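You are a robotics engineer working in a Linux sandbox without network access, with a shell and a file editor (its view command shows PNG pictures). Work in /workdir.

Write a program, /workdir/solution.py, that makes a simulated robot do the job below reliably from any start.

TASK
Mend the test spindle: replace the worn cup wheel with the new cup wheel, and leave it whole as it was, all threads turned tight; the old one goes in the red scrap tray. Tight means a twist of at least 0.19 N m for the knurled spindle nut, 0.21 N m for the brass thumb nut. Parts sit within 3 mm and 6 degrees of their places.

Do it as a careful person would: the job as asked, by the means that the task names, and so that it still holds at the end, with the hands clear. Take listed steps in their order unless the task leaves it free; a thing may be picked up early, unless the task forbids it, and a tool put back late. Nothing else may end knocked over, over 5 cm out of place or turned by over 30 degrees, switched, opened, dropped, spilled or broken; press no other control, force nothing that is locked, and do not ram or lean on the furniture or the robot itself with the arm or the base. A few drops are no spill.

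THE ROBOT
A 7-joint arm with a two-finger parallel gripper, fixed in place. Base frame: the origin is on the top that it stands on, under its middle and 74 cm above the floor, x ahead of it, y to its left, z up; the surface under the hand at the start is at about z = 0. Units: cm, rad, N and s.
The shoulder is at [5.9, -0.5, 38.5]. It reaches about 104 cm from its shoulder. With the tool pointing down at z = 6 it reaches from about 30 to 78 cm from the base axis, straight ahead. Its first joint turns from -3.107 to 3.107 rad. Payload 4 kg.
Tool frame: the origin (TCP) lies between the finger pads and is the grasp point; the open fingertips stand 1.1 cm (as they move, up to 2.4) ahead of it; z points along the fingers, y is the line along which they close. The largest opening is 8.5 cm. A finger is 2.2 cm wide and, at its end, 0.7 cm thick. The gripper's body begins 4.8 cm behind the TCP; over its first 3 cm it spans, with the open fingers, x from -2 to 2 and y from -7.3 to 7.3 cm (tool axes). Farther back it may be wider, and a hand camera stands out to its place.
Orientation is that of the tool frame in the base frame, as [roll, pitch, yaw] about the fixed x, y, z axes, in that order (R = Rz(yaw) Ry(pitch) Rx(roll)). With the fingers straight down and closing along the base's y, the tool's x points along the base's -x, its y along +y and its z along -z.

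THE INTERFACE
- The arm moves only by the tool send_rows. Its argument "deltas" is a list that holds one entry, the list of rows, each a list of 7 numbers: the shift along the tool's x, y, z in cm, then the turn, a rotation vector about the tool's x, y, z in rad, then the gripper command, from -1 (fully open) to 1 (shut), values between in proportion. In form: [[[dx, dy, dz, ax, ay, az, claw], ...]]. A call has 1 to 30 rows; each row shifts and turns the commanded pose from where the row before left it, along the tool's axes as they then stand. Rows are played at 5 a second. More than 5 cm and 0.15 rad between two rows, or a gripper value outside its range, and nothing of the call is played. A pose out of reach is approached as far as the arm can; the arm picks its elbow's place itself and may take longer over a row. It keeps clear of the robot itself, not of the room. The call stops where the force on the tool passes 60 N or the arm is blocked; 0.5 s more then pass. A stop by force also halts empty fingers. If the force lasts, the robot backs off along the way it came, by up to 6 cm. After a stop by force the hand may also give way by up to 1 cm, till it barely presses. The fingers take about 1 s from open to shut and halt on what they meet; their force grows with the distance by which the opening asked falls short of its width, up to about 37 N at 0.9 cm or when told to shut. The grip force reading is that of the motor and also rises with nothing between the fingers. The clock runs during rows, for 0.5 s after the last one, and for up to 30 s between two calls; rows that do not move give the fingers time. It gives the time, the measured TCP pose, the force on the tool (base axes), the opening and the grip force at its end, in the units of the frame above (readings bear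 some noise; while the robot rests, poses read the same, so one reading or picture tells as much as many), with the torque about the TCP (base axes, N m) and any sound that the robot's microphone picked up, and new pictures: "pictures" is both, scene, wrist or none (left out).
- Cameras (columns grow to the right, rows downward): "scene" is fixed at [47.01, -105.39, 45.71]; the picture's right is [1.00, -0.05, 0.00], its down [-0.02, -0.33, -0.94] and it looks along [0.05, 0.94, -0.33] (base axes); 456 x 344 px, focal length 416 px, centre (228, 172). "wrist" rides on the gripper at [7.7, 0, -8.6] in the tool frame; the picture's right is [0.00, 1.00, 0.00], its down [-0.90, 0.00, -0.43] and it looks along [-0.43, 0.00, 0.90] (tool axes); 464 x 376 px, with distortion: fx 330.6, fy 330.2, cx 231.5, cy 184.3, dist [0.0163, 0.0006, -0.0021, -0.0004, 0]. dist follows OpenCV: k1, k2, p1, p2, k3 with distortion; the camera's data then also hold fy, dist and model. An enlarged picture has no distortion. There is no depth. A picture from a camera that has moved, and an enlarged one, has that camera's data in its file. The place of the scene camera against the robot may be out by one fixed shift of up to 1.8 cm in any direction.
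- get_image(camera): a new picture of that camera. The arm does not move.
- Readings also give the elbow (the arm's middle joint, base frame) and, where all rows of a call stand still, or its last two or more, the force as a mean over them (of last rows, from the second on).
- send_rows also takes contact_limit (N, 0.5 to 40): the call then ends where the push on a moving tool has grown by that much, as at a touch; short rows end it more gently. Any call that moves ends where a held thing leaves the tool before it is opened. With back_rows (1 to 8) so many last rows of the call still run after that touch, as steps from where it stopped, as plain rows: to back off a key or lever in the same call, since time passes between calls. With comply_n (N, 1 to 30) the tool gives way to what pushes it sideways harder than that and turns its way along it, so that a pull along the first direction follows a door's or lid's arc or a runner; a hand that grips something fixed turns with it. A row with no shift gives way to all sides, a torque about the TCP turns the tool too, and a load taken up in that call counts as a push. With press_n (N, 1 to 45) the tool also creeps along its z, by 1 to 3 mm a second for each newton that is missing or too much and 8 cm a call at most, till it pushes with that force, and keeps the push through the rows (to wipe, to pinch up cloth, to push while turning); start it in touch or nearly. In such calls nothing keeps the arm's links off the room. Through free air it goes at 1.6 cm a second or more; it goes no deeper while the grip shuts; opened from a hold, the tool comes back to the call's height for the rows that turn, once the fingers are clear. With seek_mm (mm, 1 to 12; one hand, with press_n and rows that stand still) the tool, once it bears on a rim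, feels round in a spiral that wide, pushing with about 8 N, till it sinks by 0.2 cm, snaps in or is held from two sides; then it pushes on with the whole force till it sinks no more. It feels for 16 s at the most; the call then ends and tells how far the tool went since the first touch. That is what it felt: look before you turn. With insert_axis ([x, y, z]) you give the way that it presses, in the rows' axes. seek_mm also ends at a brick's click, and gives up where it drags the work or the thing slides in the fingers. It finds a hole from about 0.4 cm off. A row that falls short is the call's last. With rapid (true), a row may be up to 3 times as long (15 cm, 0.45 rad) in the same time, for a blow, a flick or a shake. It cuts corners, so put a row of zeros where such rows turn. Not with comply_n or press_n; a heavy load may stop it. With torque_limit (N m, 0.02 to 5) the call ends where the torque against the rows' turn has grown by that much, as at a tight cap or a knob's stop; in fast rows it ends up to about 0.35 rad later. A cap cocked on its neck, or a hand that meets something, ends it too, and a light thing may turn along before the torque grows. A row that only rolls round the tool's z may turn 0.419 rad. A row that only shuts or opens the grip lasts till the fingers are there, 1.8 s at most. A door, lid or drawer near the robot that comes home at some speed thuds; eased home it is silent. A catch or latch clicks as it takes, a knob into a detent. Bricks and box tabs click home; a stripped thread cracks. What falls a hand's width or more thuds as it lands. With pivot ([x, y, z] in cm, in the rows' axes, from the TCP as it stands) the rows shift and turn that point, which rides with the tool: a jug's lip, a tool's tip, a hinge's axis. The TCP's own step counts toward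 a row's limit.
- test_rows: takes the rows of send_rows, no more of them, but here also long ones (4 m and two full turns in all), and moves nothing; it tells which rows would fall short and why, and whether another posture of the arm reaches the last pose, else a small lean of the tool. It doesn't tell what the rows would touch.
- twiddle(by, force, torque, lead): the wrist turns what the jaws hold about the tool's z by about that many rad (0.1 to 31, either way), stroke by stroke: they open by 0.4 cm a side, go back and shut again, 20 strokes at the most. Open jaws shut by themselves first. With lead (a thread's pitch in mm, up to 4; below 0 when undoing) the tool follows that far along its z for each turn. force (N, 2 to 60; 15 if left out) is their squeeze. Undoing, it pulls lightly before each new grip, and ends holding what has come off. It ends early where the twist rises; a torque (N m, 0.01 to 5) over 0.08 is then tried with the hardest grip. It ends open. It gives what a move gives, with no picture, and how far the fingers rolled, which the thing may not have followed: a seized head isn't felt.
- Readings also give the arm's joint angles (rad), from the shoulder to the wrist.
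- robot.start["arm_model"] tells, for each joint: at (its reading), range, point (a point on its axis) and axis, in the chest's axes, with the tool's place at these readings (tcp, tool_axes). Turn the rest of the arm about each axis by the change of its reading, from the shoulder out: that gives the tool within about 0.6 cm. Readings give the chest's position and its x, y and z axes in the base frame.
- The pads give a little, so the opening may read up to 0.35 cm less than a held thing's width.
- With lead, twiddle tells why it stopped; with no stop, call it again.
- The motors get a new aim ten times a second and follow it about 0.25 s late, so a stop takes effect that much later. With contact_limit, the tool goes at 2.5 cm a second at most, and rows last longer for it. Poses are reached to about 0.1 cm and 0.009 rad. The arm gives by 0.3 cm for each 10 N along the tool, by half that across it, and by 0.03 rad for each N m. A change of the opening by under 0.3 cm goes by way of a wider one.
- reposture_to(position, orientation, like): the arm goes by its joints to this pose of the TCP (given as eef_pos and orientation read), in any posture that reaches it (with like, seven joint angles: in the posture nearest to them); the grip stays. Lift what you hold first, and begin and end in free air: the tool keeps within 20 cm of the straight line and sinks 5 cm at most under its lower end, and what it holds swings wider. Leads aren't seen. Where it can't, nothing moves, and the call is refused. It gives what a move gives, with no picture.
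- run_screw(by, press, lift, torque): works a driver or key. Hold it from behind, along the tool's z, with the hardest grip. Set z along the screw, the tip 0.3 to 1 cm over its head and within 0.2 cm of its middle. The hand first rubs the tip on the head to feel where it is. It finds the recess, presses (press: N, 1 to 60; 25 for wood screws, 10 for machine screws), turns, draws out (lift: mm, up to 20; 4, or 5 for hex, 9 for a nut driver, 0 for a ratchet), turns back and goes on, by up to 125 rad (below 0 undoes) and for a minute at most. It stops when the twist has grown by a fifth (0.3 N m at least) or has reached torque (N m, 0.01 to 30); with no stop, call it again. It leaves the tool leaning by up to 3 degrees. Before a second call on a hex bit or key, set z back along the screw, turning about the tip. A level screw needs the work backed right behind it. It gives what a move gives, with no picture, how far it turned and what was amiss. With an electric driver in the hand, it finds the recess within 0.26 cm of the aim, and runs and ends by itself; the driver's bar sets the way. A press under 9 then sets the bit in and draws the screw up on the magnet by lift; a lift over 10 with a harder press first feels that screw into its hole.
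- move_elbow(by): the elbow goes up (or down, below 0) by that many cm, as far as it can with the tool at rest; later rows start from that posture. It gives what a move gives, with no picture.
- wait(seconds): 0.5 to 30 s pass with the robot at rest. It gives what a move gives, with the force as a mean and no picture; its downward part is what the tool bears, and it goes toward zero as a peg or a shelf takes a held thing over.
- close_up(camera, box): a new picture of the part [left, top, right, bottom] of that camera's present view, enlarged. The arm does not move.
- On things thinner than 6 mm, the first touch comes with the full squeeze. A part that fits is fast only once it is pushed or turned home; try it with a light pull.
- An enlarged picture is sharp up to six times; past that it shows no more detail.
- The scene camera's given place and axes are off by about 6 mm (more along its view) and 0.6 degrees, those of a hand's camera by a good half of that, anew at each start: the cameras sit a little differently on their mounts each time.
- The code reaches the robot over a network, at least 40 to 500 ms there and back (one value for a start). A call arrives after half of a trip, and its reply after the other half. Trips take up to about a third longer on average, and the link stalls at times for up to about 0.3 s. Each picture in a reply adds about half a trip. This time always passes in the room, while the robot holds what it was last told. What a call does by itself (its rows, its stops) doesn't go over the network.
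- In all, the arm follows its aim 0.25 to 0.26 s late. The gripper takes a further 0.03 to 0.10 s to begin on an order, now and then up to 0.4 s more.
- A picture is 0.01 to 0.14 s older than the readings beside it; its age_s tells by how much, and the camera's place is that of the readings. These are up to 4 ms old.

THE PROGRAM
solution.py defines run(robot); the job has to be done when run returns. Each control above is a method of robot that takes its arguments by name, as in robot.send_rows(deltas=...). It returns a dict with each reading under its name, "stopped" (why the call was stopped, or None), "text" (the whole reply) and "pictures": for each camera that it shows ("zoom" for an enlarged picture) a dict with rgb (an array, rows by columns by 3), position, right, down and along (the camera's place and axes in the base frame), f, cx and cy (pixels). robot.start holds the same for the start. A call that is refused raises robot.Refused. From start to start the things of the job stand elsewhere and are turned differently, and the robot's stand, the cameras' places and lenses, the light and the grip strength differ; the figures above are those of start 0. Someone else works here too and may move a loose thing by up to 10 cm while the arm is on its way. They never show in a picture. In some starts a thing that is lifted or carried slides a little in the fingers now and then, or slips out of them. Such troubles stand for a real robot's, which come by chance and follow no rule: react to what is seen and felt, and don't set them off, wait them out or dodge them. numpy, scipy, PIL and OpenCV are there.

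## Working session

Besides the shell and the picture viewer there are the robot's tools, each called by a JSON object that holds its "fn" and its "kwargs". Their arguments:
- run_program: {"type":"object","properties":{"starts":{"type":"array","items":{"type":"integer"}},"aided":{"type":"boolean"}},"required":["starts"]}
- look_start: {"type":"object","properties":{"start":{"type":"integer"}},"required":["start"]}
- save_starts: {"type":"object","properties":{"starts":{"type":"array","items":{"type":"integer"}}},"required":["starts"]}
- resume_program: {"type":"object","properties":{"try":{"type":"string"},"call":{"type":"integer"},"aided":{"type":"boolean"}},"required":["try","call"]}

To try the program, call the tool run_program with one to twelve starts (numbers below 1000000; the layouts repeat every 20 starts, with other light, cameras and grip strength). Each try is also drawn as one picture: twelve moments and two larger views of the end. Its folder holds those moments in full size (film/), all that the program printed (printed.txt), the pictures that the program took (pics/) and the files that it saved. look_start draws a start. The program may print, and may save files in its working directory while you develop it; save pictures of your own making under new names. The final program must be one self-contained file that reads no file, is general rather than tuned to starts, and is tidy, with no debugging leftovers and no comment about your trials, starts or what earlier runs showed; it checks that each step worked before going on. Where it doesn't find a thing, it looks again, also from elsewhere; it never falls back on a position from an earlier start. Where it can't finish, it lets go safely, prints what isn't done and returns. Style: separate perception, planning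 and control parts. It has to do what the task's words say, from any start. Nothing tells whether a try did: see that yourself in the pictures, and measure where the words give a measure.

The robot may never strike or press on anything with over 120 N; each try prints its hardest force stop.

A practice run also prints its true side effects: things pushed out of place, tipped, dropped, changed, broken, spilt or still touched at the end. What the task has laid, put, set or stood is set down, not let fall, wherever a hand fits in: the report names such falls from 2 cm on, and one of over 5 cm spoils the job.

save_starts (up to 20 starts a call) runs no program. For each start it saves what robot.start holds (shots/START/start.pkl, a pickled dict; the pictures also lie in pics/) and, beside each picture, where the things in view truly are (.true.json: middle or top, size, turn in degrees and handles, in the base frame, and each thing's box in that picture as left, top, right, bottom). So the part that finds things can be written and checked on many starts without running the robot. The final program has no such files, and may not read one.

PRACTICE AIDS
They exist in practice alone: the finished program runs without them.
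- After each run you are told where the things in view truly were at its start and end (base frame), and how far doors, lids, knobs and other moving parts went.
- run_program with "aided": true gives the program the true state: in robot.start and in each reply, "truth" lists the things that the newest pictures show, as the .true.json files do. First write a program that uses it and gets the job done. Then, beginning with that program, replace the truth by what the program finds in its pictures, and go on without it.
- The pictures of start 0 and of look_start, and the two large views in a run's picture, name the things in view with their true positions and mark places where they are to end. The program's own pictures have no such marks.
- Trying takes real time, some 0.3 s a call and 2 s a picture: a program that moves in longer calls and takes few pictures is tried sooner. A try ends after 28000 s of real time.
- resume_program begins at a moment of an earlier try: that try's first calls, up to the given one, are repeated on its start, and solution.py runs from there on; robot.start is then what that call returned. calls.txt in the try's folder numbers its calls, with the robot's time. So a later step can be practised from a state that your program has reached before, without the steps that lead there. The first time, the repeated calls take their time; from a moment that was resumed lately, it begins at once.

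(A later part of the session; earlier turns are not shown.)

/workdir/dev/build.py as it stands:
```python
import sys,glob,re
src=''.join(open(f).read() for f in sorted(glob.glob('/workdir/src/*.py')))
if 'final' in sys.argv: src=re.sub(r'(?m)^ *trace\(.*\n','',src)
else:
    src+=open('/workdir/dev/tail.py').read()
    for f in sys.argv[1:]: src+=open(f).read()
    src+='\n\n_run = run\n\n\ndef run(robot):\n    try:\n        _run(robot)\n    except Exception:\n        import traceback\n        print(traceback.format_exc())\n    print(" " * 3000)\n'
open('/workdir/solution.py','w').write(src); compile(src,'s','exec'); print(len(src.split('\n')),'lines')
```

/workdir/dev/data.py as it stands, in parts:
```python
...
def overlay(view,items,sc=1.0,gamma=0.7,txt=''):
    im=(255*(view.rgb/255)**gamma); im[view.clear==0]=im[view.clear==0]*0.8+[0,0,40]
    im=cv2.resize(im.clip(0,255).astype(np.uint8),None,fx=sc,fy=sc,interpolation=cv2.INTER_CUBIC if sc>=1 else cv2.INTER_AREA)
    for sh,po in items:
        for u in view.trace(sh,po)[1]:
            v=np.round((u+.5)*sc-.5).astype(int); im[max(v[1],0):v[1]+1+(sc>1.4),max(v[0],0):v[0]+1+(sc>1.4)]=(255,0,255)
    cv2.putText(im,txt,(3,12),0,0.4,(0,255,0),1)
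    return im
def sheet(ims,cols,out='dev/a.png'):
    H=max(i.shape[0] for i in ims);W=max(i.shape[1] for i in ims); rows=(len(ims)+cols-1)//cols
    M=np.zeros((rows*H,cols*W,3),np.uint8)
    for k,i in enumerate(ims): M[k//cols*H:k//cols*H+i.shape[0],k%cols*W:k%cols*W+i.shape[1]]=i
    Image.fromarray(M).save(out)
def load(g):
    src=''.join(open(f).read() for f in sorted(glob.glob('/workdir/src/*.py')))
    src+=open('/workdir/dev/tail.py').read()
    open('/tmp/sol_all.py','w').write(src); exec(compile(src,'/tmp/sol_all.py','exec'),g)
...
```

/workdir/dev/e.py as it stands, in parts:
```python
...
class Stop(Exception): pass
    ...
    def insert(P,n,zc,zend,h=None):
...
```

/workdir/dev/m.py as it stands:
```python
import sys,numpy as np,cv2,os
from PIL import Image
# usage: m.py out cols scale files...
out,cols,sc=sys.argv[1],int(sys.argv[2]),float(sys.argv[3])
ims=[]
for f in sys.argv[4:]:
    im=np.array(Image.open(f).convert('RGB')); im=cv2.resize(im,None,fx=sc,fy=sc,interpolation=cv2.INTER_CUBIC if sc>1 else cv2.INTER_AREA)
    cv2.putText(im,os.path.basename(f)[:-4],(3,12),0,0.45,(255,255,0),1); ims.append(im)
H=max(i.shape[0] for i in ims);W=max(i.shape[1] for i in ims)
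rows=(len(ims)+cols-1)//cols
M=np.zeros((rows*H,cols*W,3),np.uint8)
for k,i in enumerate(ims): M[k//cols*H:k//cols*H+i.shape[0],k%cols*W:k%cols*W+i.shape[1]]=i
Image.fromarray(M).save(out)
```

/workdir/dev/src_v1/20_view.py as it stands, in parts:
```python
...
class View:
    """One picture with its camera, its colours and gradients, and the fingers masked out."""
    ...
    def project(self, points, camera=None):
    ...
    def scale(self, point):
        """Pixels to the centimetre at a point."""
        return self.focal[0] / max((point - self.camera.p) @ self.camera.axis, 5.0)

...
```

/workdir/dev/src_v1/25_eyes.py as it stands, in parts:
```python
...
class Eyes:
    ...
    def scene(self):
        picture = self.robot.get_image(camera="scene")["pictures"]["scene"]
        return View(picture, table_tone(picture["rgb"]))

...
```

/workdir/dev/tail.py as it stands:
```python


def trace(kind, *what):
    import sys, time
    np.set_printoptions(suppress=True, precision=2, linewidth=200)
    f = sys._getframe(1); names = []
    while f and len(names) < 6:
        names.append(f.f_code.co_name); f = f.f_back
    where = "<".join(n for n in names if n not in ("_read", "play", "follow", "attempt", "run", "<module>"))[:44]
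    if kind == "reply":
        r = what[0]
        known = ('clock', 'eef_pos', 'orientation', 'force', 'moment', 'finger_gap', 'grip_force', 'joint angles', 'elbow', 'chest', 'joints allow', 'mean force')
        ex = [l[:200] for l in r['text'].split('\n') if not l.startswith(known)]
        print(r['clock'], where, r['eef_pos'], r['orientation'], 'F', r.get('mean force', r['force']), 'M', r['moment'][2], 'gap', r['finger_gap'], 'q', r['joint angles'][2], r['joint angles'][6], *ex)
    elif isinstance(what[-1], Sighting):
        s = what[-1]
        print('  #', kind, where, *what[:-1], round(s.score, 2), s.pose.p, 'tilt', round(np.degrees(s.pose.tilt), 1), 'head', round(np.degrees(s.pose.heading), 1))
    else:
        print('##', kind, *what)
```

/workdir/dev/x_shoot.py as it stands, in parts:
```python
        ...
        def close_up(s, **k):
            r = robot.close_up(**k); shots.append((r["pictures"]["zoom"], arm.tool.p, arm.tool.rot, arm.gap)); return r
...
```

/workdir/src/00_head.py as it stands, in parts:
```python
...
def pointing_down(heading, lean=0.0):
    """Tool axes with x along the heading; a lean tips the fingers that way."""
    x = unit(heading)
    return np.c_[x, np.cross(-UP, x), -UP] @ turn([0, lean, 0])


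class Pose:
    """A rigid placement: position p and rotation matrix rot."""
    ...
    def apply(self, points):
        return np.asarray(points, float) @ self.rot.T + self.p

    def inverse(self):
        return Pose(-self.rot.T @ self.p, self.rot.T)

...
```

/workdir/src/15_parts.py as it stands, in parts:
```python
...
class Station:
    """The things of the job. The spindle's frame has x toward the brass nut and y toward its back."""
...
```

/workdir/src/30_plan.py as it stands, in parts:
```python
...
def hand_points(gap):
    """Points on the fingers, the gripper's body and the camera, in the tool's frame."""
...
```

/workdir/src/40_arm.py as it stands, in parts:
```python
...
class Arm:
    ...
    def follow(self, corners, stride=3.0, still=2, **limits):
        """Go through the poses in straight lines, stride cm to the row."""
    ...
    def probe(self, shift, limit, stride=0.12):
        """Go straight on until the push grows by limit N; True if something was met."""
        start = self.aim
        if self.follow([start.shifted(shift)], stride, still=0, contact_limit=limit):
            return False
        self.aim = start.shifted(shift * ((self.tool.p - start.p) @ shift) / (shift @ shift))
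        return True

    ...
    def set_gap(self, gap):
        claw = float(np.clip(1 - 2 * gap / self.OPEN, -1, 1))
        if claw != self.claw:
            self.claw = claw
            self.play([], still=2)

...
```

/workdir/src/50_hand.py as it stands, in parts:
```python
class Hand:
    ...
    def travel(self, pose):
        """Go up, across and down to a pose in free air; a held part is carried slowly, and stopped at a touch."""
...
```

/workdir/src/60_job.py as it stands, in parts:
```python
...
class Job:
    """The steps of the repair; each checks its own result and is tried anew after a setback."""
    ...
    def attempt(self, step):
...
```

{"fn": "run_program", "kwargs": {"starts": [0,3,14], "aided": true}}

```text
start 0: the program ran to its end; ended at 427 s after 204 calls; force stops 0; side effects: none; picture: runs/017_start0/film.png
truly, at the start (base frame, cm): new cup wheel middle [37.1, 10.9, 2.0], turned -85.0 degrees; wheel flange middle [46.0, -13.4, 8.5], turned -45.0 degrees; wheel hood middle [47.1, -12.3, 10.5], turned -45.0 degrees; knurled spindle nut middle [46.0, -13.4, 10.9], turned -45.0 degrees; brass thumb nut middle [51.8, -19.2, 13.9], turned -45.0 degrees; worn cup wheel middle [46.0, -13.4, 8.0], turned -45.0 degrees; scrap top [72.5, -37.8, 0.4], turned -45.0 degrees; spindle leaflet middle [60.5, 15.7, 13.3], turned -45.0 degrees
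truly, at the end (base frame, cm): new cup wheel middle [37.1, 10.9, 2.0], turned -85.0 degrees; wheel flange middle [46.0, -13.4, 8.5], turned -45.0 degrees; wheel hood middle [25.6, -35.5, 5.2], turned -40.0 degrees; knurled spindle nut middle [46.0, -13.4, 10.9], turned -45.0 degrees; brass thumb nut middle [58.5, -26.5, 0.9], turned -156.0 degrees; worn cup wheel middle [46.0, -13.4, 8.0], turned -45.0 degrees; scrap top [72.5, -37.8, 0.4], turned -45.0 degrees; welded test plate middle [49.6, -46.6, 0.7], turned -41.0 degrees

start 3: the program ran to its end; ended at 371 s after 179 calls; force stops 0; side effects: ts hood on the floor; picture: runs/017_start3/film.png
truly, at the start (base frame, cm): new cup wheel middle [78.1, -17.9, 2.0], turned 69.0 degrees; wheel hood middle [48.0, -24.6, 10.5], turned 180.0 degrees; knurled spindle nut middle [48.0, -23.1, 10.9], turned 180.0 degrees; brass thumb nut middle [39.8, -23.1, 13.9], turned 180.0 degrees; worn cup wheel middle [48.0, -23.1, 8.0], turned 180.0 degrees; scrap top [12.0, -24.6, 0.4], turned 180.0 degrees; spindle leaflet middle [37.1, -56.1, 13.3], turned 176.0 degrees
truly, at the end (base frame, cm): new cup wheel middle [78.1, -17.9, 2.0], turned 69.0 degrees; wheel flange middle [48.0, -23.1, 8.5], turned 180.0 degrees; wheel hood middle [-16.1, 55.1, -69.7], turned 159.0 degrees; knurled spindle nut middle [48.0, -23.1, 10.9], turned 180.0 degrees; brass thumb nut middle [30.0, -23.0, 0.9], turned 57.0 degrees; worn cup wheel middle [48.0, -23.1, 8.0], turned 180.0 degrees; scrap top [12.0, -24.6, 0.4], turned 180.0 degrees; welded test plate middle [22.0, -2.1, 0.7], turned -176.0 degrees

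start 14: the program ran to its end; ended at 410 s after 179 calls; force stops 0; side effects: none; picture: runs/017_start14/film.png
truly, at the start (base frame, cm): new cup wheel middle [36.4, -5.5, 2.0], turned -43.0 degrees; wheel flange middle [48.7, 10.7, 8.5], turned 45.0 degrees; wheel hood middle [47.6, 11.8, 10.5], turned 45.0 degrees; knurled spindle nut middle [48.7, 10.7, 10.9], turned 45.0 degrees; brass thumb nut middle [54.5, 16.5, 13.9], turned 45.0 degrees; worn cup wheel middle [48.7, 10.7, 8.0], turned 45.0 degrees; scrap top [73.1, 37.2, 0.4], turned 45.0 degrees
truly, at the end (base frame, cm): new cup wheel middle [36.4, -5.5, 2.0], turned -43.0 degrees; wheel flange middle [48.7, 10.7, 8.5], turned 45.0 degrees; wheel hood middle [68.9, -10.7, 5.2], turned 36.0 degrees; knurled spindle nut middle [48.7, 10.7, 10.9], turned 45.0 degrees; brass thumb nut middle [62.0, 23.5, 0.9], turned -66.0 degrees; worn cup wheel middle [48.7, 10.7, 8.0], turned 45.0 degrees; scrap top [73.1, 37.2, 0.4], turned 45.0 degrees; welded test plate middle [82.0, 14.2, 0.7], turned 49.0 degrees
```

```bash
cd /workdir; grep -E "## H|Error|heard" runs/017_*/printed.txt | sed -E 's/\] \[.*heard/ heard/' | cut -c1-150; grep -h -A2 "DROP wheel hood" runs/016_*/printed.txt | cut -c1-200
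```

```text
runs/017_start0/printed.txt:## H 2 (array([  0.01, -17.99,   5.2 ]), -43.0, 0)
runs/017_start0/printed.txt:## H 3 (array([  0.36, -20.47,   5.2 ]), -54.0, 0)
runs/017_start0/printed.txt:## H 4 (array([  0.01, -18.98,   5.2 ]), -55.0, 0)
runs/017_start0/printed.txt:## H 5 (array([ -0.56, -19.97,   5.2 ]), -53.0, 0)
runs/017_start0/printed.txt:## H 6 (array([  0.72, -21.39,   5.2 ]), -45.0, 0)
runs/017_start0/printed.txt:## H 7 (array([  1.21, -30.08,   5.2 ]), -40.0, 128)
runs/017_start14/printed.txt:## H 2 (array([ -0.12, -16.9 ,   5.2 ]), 45.0, 0)
runs/017_start14/printed.txt:## H 3 (array([  0.02, -17.75,   5.2 ]), 42.0, 0)
runs/017_start14/printed.txt:## H 4 (array([ -0.12, -19.87,   5.2 ]), 39.0, 0)
runs/017_start14/printed.txt:## H 5 (array([  0.66, -20.08,   5.2 ]), 34.0, 0)
runs/017_start14/printed.txt:## H 6 (array([ -0.83, -29.35,   5.2 ]), 36.0, 128)
runs/017_start3/printed.txt:## H 2 (array([ -0.25, -18.39,   5.2 ]), 178.0, 0)
runs/017_start3/printed.txt:## H 3 (array([  0.16, -15.79,   5.2 ]), 178.0, 0)
runs/017_start3/printed.txt:## H 4 (array([ -0.25, -20.49,   5.2 ]), -175.0, 0)
runs/017_start3/printed.txt:## H 5 (array([  1.45, -21.6 ,   5.2 ]), -151.0, 0)
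runs/017_start3/printed.txt:365.5 back_off [47.87, -4.85, 21.51 heard: thud
runs/017_start3/printed.txt:## H 6 (array([ 63.77, -78.18, -69.6 ]), 159.0, 153)
## DROP wheel hood local [  0.98 -12.34  12.65]
225.4 set_gap<_drop_travel<set_down<park [38.07, -22.85, 23.14] [-3.138, -0.014, 0.789] F [-0.22, 0.16, -0.56] M 0.01 gap 2.9 q -1.028 0.742 heard: thud, thud
227.2 set_gap<_drop_travel<set_down<park [38.07, -22.85, 23.12] [-3.138, -0.014, 0.789] F [0.05, 0.23, 0.08] M 0.01 gap 0.0 q -1.028 0.742
--
## DROP wheel hood local [ 0.66 -4.39 16.21]
236.6 set_gap<_drop_travel<set_down<park [52.23, 8.07, 26.7] [-3.14, 0.0, -0.789] F [0.09, -0.03, -1.19] M -0.03 gap 2.9 q -0.401 -1.175
238.3 set_gap<_drop_travel<set_down<park [52.22, 8.07, 26.69] [-3.14, 0.0, -0.789] F [-0.03, 0.09, -0.02] M 0.01 gap 0.0 q -0.401 -1.175 heard: thud, thud
--
## DROP wheel hood local [-0.32 -2.46 16.45]
215.3 set_gap<_drop_travel<set_down<park [48.3, 29.04, 26.83] [3.141, 0.005, 1.574] F [-0.21, 0.22, -0.79] M 0.02 gap 2.91 q -0.723 0.576
216.7 set_gap<_drop_travel<set_down<park [48.29, 29.04, 26.82] [3.141, 0.005, 1.574] F [0.04, -0.13, 0.03] M 0.0 gap 0.0 q -0.723 0.576 heard: thud, thud
--
## DROP wheel hood local [ -0.66 -14.35  11.62]
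302.2 set_gap<_drop_travel<set_down<park [53.69, -8.84, 22.02] [3.14, -0.019, -1.573] F [0.15, -0.13, -0.66] M -0.01 gap 2.92 q -0.042 -1.44 heard: thud
303.8 set_gap<_drop_travel<set_down<park [53.69, -8.84, 22.0] [3.14, -0.019, -1.573] F [-0.1, 0.17, -0.09] M -0.01 gap 0.0 q -0.042 -1.44 heard: thud
--
## DROP wheel hood local [ -0.75 -14.01  11.61]
304.6 set_gap<_drop_travel<set_down<park [48.66, 40.85, 22.09] [-3.135, 0.05, 1.569] F [-0.05, 0.12, -0.71] M -0.01 gap 2.93 q -0.637 0.457 heard: thud
306.4 set_gap<_drop_travel<set_down<park [48.66, 40.84, 22.07] [-3.135, 0.05, 1.569] F [0.06, 0.07, -0.19] M 0.03 gap 0.0 q -0.637 0.457 heard: thud
```

```bash
cd /workdir && python - <<'E'
import re,glob,numpy as np
from scipy.spatial.transform import Rotation as R
np.set_printoptions(precision=2,suppress=True)
for f in sorted(glob.glob('runs/01[346]_*/printed.txt')):
    last=None
    for l in open(f):
        m=re.match(r'([\d.]+) (\S+) (\[[^]]*\]) (\[[^]]*\])',l)
        if m: t=m[1];p=np.array(eval(m[3]));r=R.from_euler('xyz',eval(m[4])).as_matrix()
        m=re.match(r'  # confirm confirm<check_grip<(\S+) (.*) ([\d.]+) \[(.*)\] tilt (\S+)',l)
        if m:
            h=r.T@(np.array(m[4].split(),float)-p)
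            if not m[1].startswith('take_hold') and np.linalg.norm(h-last)>0.22: print(f[5:16],t,m[1][:10],m[2],m[3],h-last,m[5])
            last=h
E
python dev/m.py dev/a.png 3 1 runs/017_start0/film/11*.png $(ls runs/017_start0/pics/*_wrist.png | tail -1) $(ls runs/016_start11/pics/*_zoom.png | tail -1) runs/016_start4/film/0[89]*.png runs/016_start12/film/11*.png; grep -A26 "DROP brass" runs/016_start4/printed.txt | tail -15 | cut -c1-180
```

```text
013_start21 811.7 slip_on<fi brass thumb nut 0.96 [ 0.02 -0.02  0.26] 1.1
014_start24 427.6 set_down<s worn cup wheel 0.44 [0.7  0.16 0.23] 2.7
014_start24 434.5 set_down<p worn cup wheel 0.45 [-0.92 -0.31  0.05] 5.0
014_start25 406.4 set_down<p knurled spindle nut 0.89 [ 0.06 -0.01  0.37] 1.0
014_start25 483.2 set_down<s worn cup wheel 0.86 [-0.03 -0.05  0.29] 0.8
014_start26 771.1 slip_on<fi wheel hood 0.85 [-0.12  0.05 -0.18] 1.7
014_start29 372.0 set_down<p wheel flange 0.85 [ 0.04 -0.02  0.48] 1.0
014_start29 469.4 slip_on<fi new cup wheel 0.85 [-0.06  0.03  0.3 ] 1.0
014_start29 552.2 slip_on<fi knurled spindle nut 0.93 [0.1  0.03 0.21] 2.1
014_start29 691.1 slip_on<fi wheel hood 0.88 [-0.73 -0.08  0.05] 4.8
014_start31 873.2 slip_on<fi wheel hood 0.89 [ 0.21 -0.02 -0.15] 2.2
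  # confirm confirm<spot<_after<_drop_travel<set_down<pa brass thumb nut 0.96 [21.56 27.56  0.  ] tilt 0.0 head 0.0
Trying again: dropped.
210.2 back_off<free_hand [22.63, 29.6, 40.93] [3.138, 0.0, 1.059] F [-0.01, -0.17, 0.39] M 0.0 gap 8.54 q -0.71 -0.103
215.1 move<travel<_drop_travel [21.6, 27.61, 7.32] [-3.136, 0.002, 1.571] F [-0.06, 0.13, -0.42] M -0.04 gap 8.54 q -0.185 -0.305
216.7 set_gap<reach_for<pick<take_off [21.58, 27.6, 7.31] [-3.136, 0.002, 1.571] F [0.09, -0.02, 0.04] M 0.02 gap 4.36 q -0.183 -0.305
  # confirm confirm<reach_for<pick<take_off brass thumb nut 0.93 [21.55 27.71 -0.07] tilt 0.2 head -0.0
218.2 move<reach_for<pick [21.54, 27.78, 5.69] [3.14, -0.005, 1.571] F [0.24, 0.37, -0.15] M 0.01 gap 4.36 q -0.084 -0.337
220.0 probe<reach_for<pick [21.52, 27.65, 2.72] [3.14, -0.003, 1.571] F [-0.6, 0.1, -0.1] M 0.03 gap 4.36 q 0.051 -0.342
225.8 set_gap<close_on<pick<take_off [21.49, 27.64, 2.77] [-3.142, -0.005, 1.574] F [-0.4, 0.07, 1.41] M 0.08 gap 3.02 q 0.047 -0.34
  # confirm confirm<check_grip<take_hold<pick<take_off brass thumb nut 0.92 [21.69 27.67 -0.05] tilt 0.4 head -0.0
227.2 probe<pick<take_off [21.63, 27.72, 3.61] [3.129, -0.007, 1.571] F [-0.6, -1.1, -4.8] M -0.02 gap 2.95 q 0.049 -0.344
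232.5 move<travel<_drop_travel [26.28, 28.05, 4.28] [3.123, -0.019, 0.789] F [-0.1, 0.11, -4.38] M -0.02 gap 2.95 q -0.031 -0.717
235.1 probe<lower<set_down [26.37, 28.05, 3.51] [-3.136, -0.021, 0.789] F [-0.3, -1.0, 0.6] M 0.02 gap 3.0 q -0.038 -0.702 stopped in row 10: the force on the tool changed by as mu
236.4 probe<lower<set_down [26.32, 28.06, 3.48] [-3.136, -0.017, 0.787] F [-0.3, -0.4, 1.1] M 0.02 gap 3.0 q -0.044 -0.7 stopped in row 4: the force on the tool changed by as much 
237.6 set_gap<let_go<set_down<park [26.32, 28.05, 3.46] [3.136, -0.012, 0.789] F [0.14, -0.15, 0.15] M 0.0 gap 4.34 q -0.038 -0.705
```

View /workdir/dev/a.png

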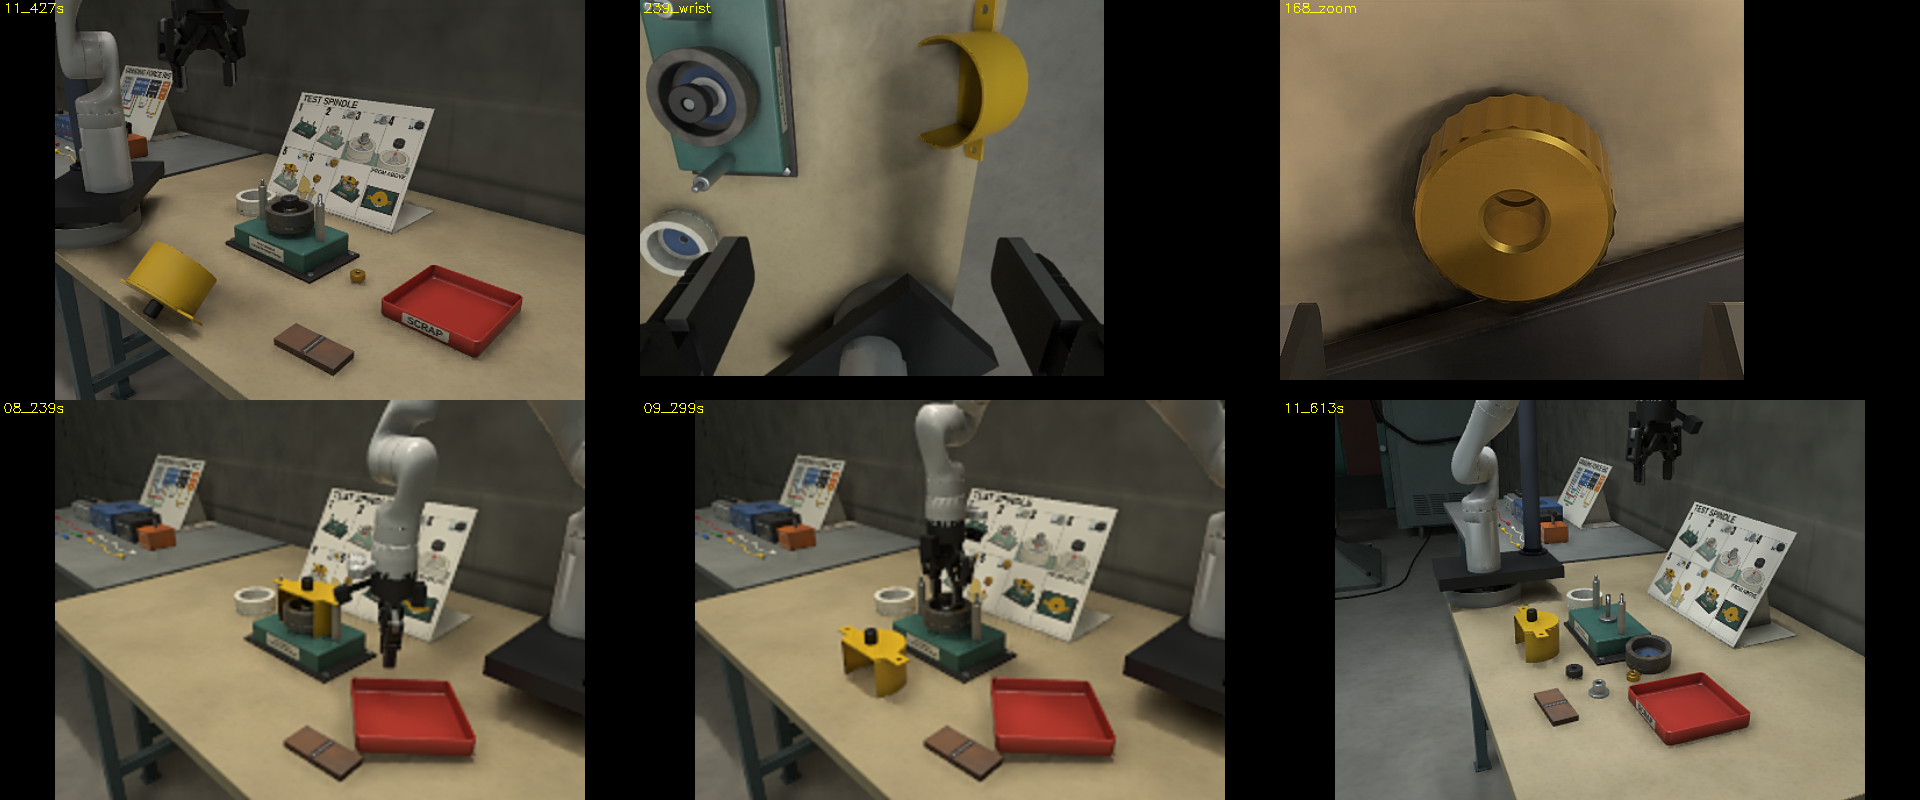

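```bash
cd /workdir && cat > dev/drops.py <<'E'
import pickle,sys,time
sys.path.insert(0,'/workdir/dev')
from data import *
load(globals())
def cases(pat='runs/*/drop*.pkl'):
    for f in sorted(glob.glob('/workdir/'+pat)):
        d=pickle.load(open(f,'rb')); st=Station(); st.frame=Pose(*d['frame'])
        for t in st.things:
            if t.name in d['poses']: t.pose=Pose(*d['poses'][t.name])
        part=[t for t in st.things if t.name==d['name']][0]
        if d['truth']['centre'][2]<0: continue
        views=[View(p,d['table'],d['mount'],Pose(tp,tr),g) for p,tp,tr,g in d['shots']]
        yield f[14:],d,st,part,views
E
cat > dev/t11.py <<'E'
from drops import *
ims=[];wide=[]
for f,d,st,part,views in cases():
    print(f,part.name,d['truth']['centre'],d['truth']['tilt'])
    ims.append(overlay(views[1],[],0.6,txt=f+' '+str(d['truth']['tilt'])))
    if 'start3/' in f or 'start8/' in f:
        v=views[0]; im=overlay(v,[],2)
        for hx,hy,z in ((10,6.7,5),(13,7.5,.8)):
            q=v.project(st.frame.apply([(hx,hy,z),(-hx,hy,z),(-hx,-hy,z),(hx,-hy,z)])); cv2.polylines(im,[np.int32(q*2+.5)],True,(255,0,255))
        wide.append(im)
sheet(ims,5); sheet(wide,2,'dev/b.png')
E
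python dev/t11.py; grep -B1 -m2 "met something" runs/016_start11/printed.txt | cut -c1-150
```

```text
016_start10/drop3.pkl knurled spindle nut [43.8, -4.5, 1.1] 180
016_start11/drop1.pkl brass thumb nut [38.4, 22.4, 0.9] 0
016_start12/drop1.pkl brass thumb nut [60.8, 21.7, 0.9] 180
016_start12/drop4.pkl wheel flange [57.6, 17.5, 1.3] 0
016_start12/drop5.pkl wheel flange [58.3, 16.9, 1.3] 0
016_start12/drop6.pkl worn cup wheel [57.7, 26.4, 2.7] 8
016_start2/drop1.pkl brass thumb nut [35.8, 27.4, 1.7] 0
016_start3/drop4.pkl wheel flange [57.3, -16.6, 6.3] 0
016_start4/drop1.pkl brass thumb nut [21.5, 27.7, 0.9] 0
016_start4/drop3.pkl knurled spindle nut [41.5, 40.7, 1.8] 90
016_start7/drop1.pkl brass thumb nut [29.7, 26.5, 0.9] 180
016_start8/drop3.pkl knurled spindle nut [42.9, -16.4, 6.1] 0
213.5 probe<reach_for<pick [38.42, 22.41, 4.68] [-3.141, 0.0, 2.88] F [-0.7, 0.2, 1.0] M 0.0 gap 4.36 q -0.644 1.196 stopped in row 4: the force on th
Trying again: the fingers met something on their way to the brass thumb nut.
--
221.8 probe<reach_for<pick [38.55, 22.51, 4.71] [3.14, -0.005, 3.049] F [0.8, 0.1, 1.4] M 0.03 gap 4.36 q -0.681 1.365 stopped in row 4: the force on 
Trying again: the fingers met something on their way to the brass thumb nut.
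```

View /workdir/dev/a.png

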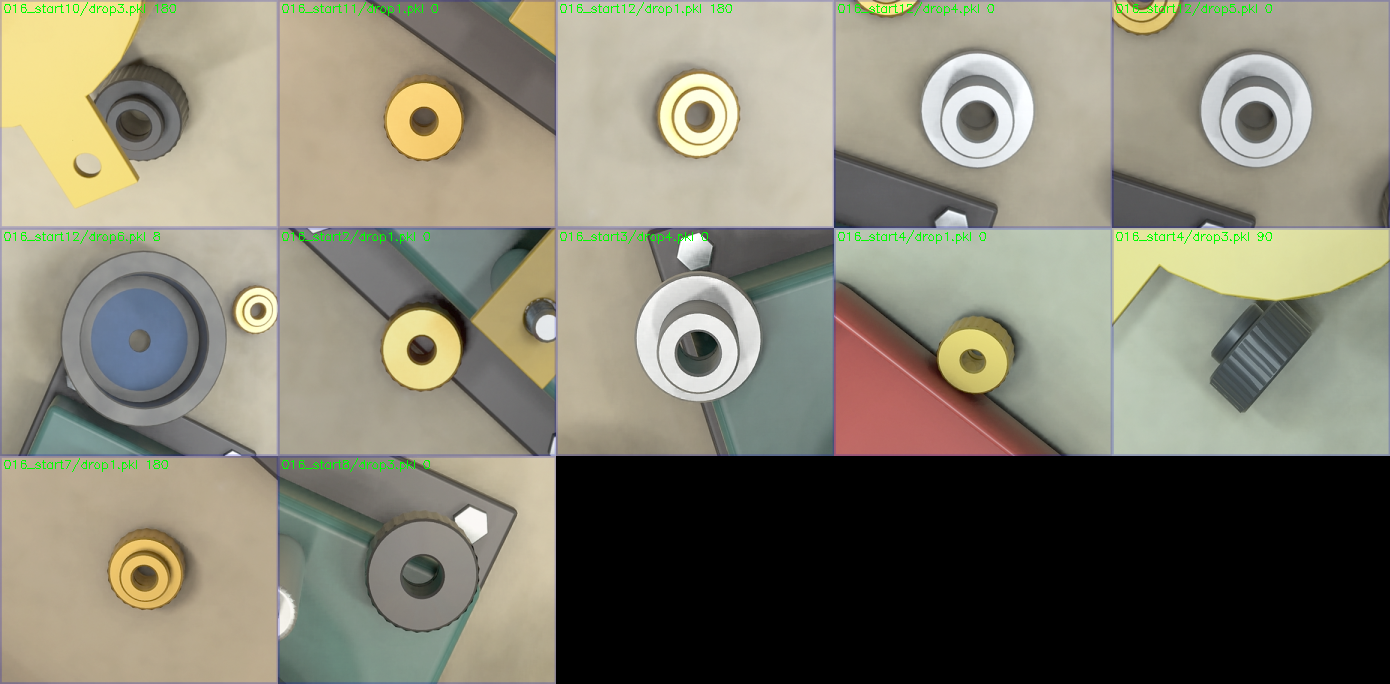

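View /workdir/dev/b.png

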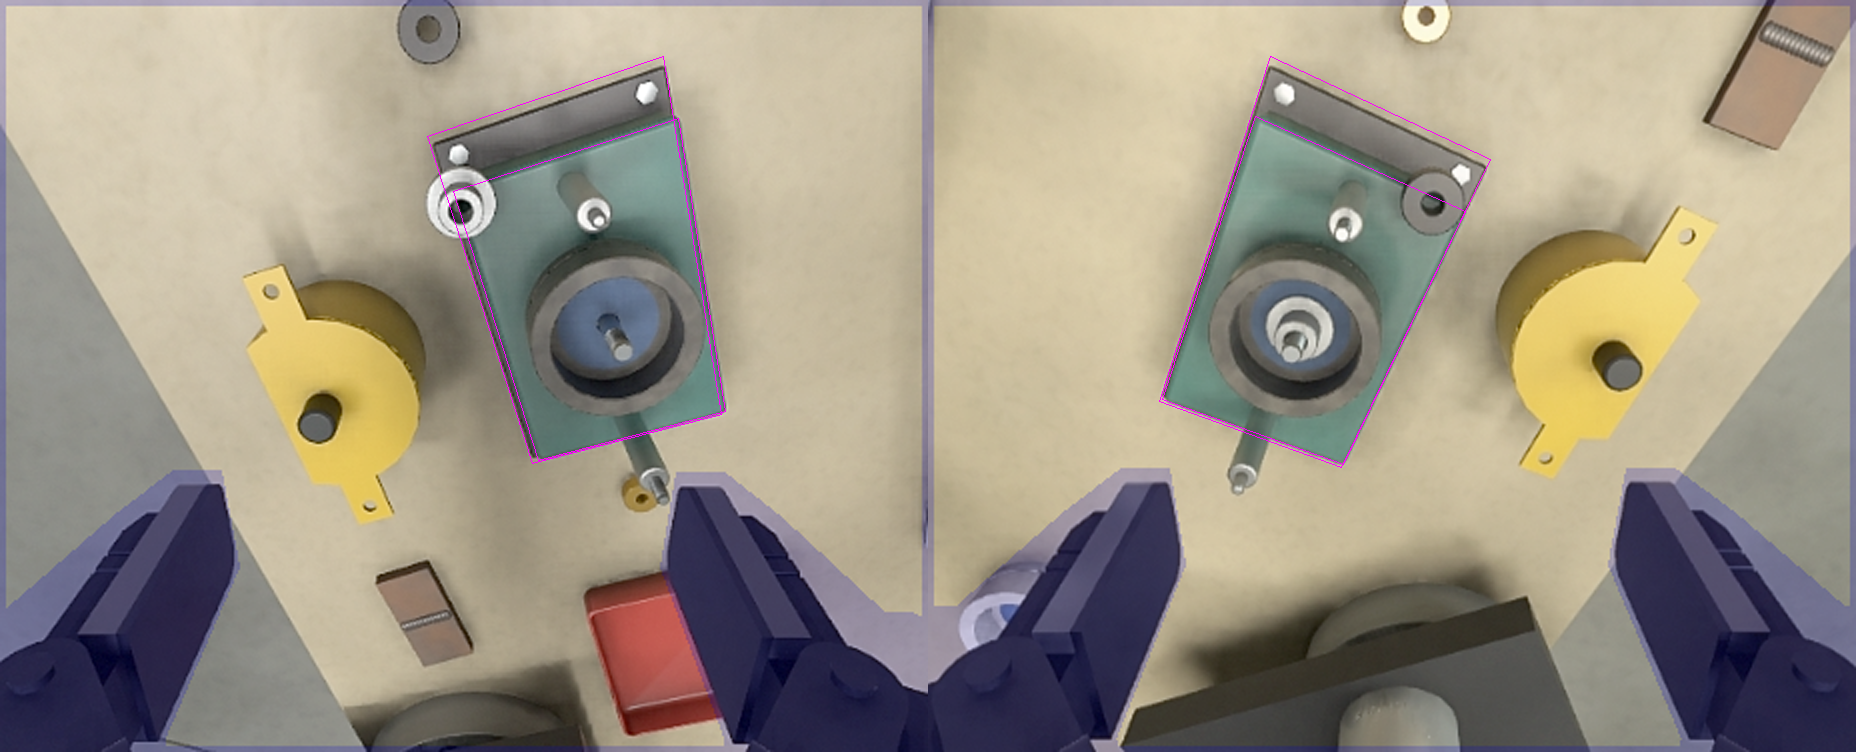

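```bash
cd /workdir && grep -B5 -m1 "met something" runs/016_start11/printed.txt | cut -c1-420; grep -B1 "met something" runs/016_start11/printed.txt | grep probe | cut -c1-130; ls runs/016_start11/film; python - <<'E'
from PIL import Image
import glob
f=sorted(glob.glob('/workdir/runs/016_start11/film/*.png'))[-3:]
ims=[Image.open(x) for x in f]; print([i.size for i in ims])
M=Image.new('RGB',(sum(i.size[0] for i in ims),ims[0].size[1]));x=0
for i in ims: M.paste(i,(x,0)); x+=i.size[0]
M.save('/workdir/dev/a.png')
E
```

```text
208.7 move<travel<_drop_travel [38.19, 22.27, 7.3] [-3.14, -0.003, 2.88] F [0.25, 0.04, -0.06] M -0.02 gap 8.51 q -0.709 1.258
210.4 set_gap<reach_for<pick<take_off [38.2, 22.27, 7.3] [-3.14, -0.003, 2.88] F [-0.04, -0.07, 0.12] M 0.02 gap 4.36 q -0.709 1.258
  # confirm confirm<reach_for<pick<take_off brass thumb nut 0.92 [38.43 22.41 -0.06] tilt 0.3 head 0.0
212.0 move<reach_for<pick [38.45, 22.29, 5.69] [-3.14, -0.003, 2.88] F [0.49, 0.03, -0.46] M 0.03 gap 4.36 q -0.672 1.23
213.5 probe<reach_for<pick [38.42, 22.41, 4.68] [-3.141, 0.0, 2.88] F [-0.7, 0.2, 1.0] M 0.0 gap 4.36 q -0.644 1.196 stopped in row 4: the force on the tool changed by as much as was asked; the commanded pose now lies on the row's line, as far along as the tool got
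Trying again: the fingers met something on their way to the brass thumb nut.
213.5 probe<reach_for<pick [38.42, 22.41, 4.68] [-3.141, 0.0, 2.88] F [-0.7, 0.2, 1.0] M 0.0 gap 4.36 q -0.644 1.196 stopped in ro
221.8 probe<reach_for<pick [38.55, 22.51, 4.71] [3.14, -0.005, 3.049] F [0.8, 0.1, 1.4] M 0.03 gap 4.36 q -0.681 1.365 stopped in 
230.2 probe<reach_for<pick [38.47, 22.37, 4.69] [-3.141, 0.004, 2.873] F [-1.1, 0.8, 1.9] M 0.02 gap 4.36 q -0.62 1.196 stopped in
238.5 probe<reach_for<pick [38.59, 22.32, 4.7] [-3.135, 0.002, 2.936] F [-0.9, -0.4, 1.1] M -0.01 gap 4.36 q -0.634 1.269 stopped 
246.8 probe<reach_for<pick [38.46, 22.37, 4.69] [3.141, 0.003, 2.807] F [-1.6, -0.7, 2.2] M -0.02 gap 4.36 q -0.588 1.147 stopped 
255.1 probe<reach_for<pick [38.57, 22.36, 4.72] [-3.14, -0.007, 3.016] F [-1.2, 0.4, 0.8] M -0.02 gap 4.36 q -0.646 1.361 stopped 
263.5 probe<reach_for<pick [38.55, 22.43, 4.7] [3.138, -0.002, 2.814] F [0.3, 0.1, 0.6] M -0.03 gap 4.36 q -0.583 1.176 stopped in
00_0s.png
01_13s.png
02_38s.png
03_51s.png
04_70s.png
05_87s.png
06_106s.png
07_126s.png
08_154s.png
09_196s.png
10_232s.png
11_267s.png
[(640, 400), (640, 400), (640, 400)]
```

View /workdir/dev/a.png

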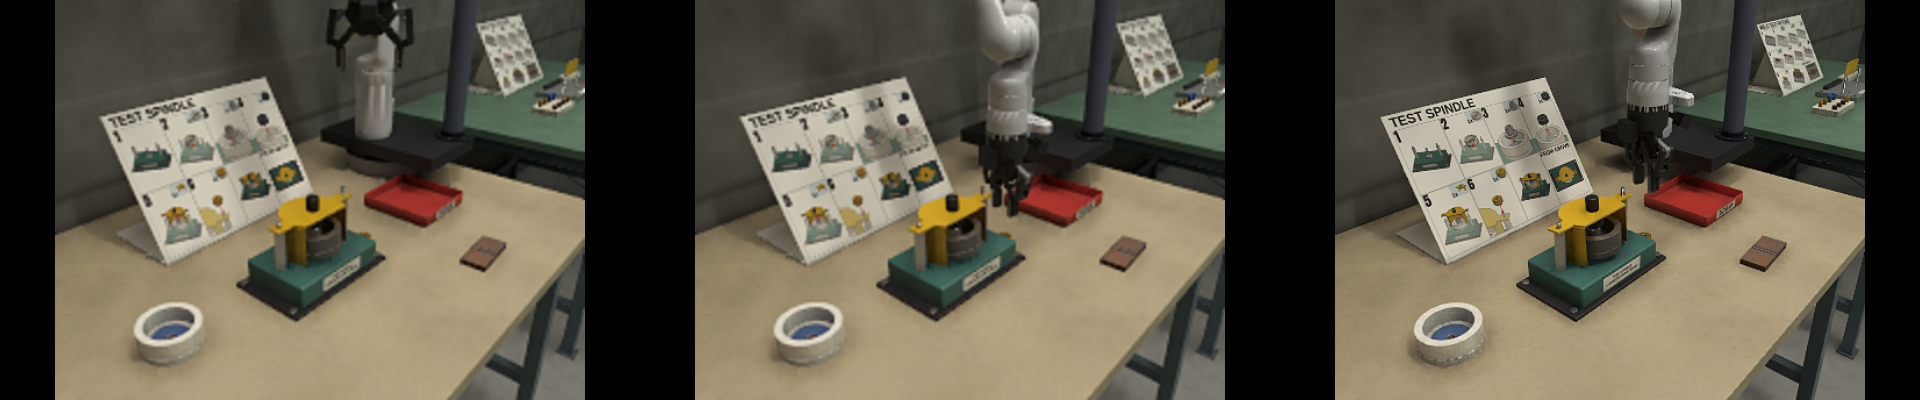

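```bash
cd /workdir && cat > dev/x_hand.py <<'E'


def run(robot):
    import pickle
    job = Job(robot); hand, st, arm = job.hand, job.station, job.hand.arm
    job.attempt(job.find_spindle)
    sc = job.eyes.scene(); shots = []
    b = np.arctan2(*(sc.camera.p - st.frame.p)[1::-1])
    for h in (b - np.pi / 2, b):
        hand.travel(Pose(st.frame.apply([-14, -16, 22]), pointing_down(h))); arm.set_gap(4.3)
        u = sc.project(arm.tool.apply([0, 0, -9])); r = 16 * sc.scale(arm.tool.p)
        shots.append((robot.close_up(camera="scene", box=[int(v) for v in (u[0] - r * 1.3, u[1] - r, u[0] + r * 1.3, u[1] + r)])["pictures"]["zoom"], arm.tool.p, arm.tool.rot))
    pickle.dump(shots, open("hand.pkl", "wb"))
    ex = st.frame.rot[:, 0]
    for head, zs in ((np.pi, (9, 7, 6, 5, 4.3, 3.5, 2.8)), (np.pi + 0.8, (6, 4, 2.8)), (np.pi + 1.57, (9, 7, 5, 2.8))):
        for z in zs:
            hand.travel(Pose(st.frame.apply([-19, 0, z]), pointing_down(st.frame.heading + head)))
            hit = arm.probe(ex * 7.0, 3, stride=0.2)
            print("## TOUCH", round(head, 2), z, hit, st.frame.inverse().apply(arm.tool.p))
            arm.follow([Pose(st.frame.apply([-19, 0, z]), arm.aim.rot)])
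E
python dev/build.py dev/x_hand.py
```

```text
1471 lines
```

{"fn": "run_program", "kwargs": {"starts": [3], "aided": true}}

```text
start 3: the program ran to its end; ended at 210 s after 81 calls; force stops 0; side effects: none; picture: runs/018_start3/film.png
truly, at the start (base frame, cm): new cup wheel middle [78.1, -17.9, 2.0], turned 69.0 degrees; wheel hood middle [48.0, -24.6, 10.5], turned 180.0 degrees; knurled spindle nut middle [48.0, -23.1, 10.9], turned 180.0 degrees; brass thumb nut middle [39.8, -23.1, 13.9], turned 180.0 degrees; worn cup wheel middle [48.0, -23.1, 8.0], turned 180.0 degrees; scrap top [12.0, -24.6, 0.4], turned 180.0 degrees; spindle leaflet middle [37.1, -56.1, 13.3], turned 176.0 degrees
truly, at the end (base frame, cm): new cup wheel middle [78.1, -17.9, 2.0], turned 69.0 degrees; wheel flange middle [48.0, -23.1, 8.5], turned 180.0 degrees; wheel hood middle [48.0, -24.6, 10.5], turned -180.0 degrees; knurled spindle nut middle [48.0, -23.1, 10.9], turned 180.0 degrees; brass thumb nut middle [39.8, -23.1, 13.9], turned 180.0 degrees; worn cup wheel middle [48.0, -23.1, 8.0], turned 180.0 degrees; scrap top [12.0, -24.6, 0.4], turned 180.0 degrees; spindle leaflet middle [37.1, -56.1, 13.3], turned 176.0 degrees
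```

```bash
cd /workdir && grep -E "TOUCH|Error" runs/018_start3/printed.txt; cat > dev/t12.py <<'E'
from drops import *
ims=[]
for p,tp,tr in pickle.load(open('/workdir/runs/018_start3/hand.pkl','rb')):
    v=View(p,np.zeros(3)); im=overlay(v,[],1.8,gamma=0.45)
    for u in v.project(Pose(tp,tr).apply(hand_points(4.3))): cv2.circle(im,tuple(np.int32(u*1.8)),1,(255,0,255))
    ims.append(im)
sheet(ims,2)
E
python dev/t12.py
```

```text
## TOUCH 3.14 9 False [-12.1   -0.02   8.88]
## TOUCH 3.14 7 False [-12.1    0.09   6.96]
## TOUCH 3.14 6 False [-12.05   0.07   6.  ]
## TOUCH 3.14 5 True [-13.89   0.15   5.  ]
## TOUCH 3.14 4.3 True [-14.8    0.05   4.39]
## TOUCH 3.14 3.5 True [-14.81   0.06   3.5 ]
## TOUCH 3.14 2.8 True [-14.8   -0.02   2.8 ]
## TOUCH 3.94 6 True [-13.19   0.05   6.06]
## TOUCH 3.94 4 True [-13.24  -0.     3.98]
## TOUCH 3.94 2.8 True [-15.13   0.05   2.99]
## TOUCH 4.71 9 True [-15.23   0.05   8.99]
## TOUCH 4.71 7 True [-15.83   0.03   7.03]
## TOUCH 4.71 5 True [-16.19   0.01   5.01]
## TOUCH 4.71 2.8 True [-15.8   -0.03   2.8 ]
```

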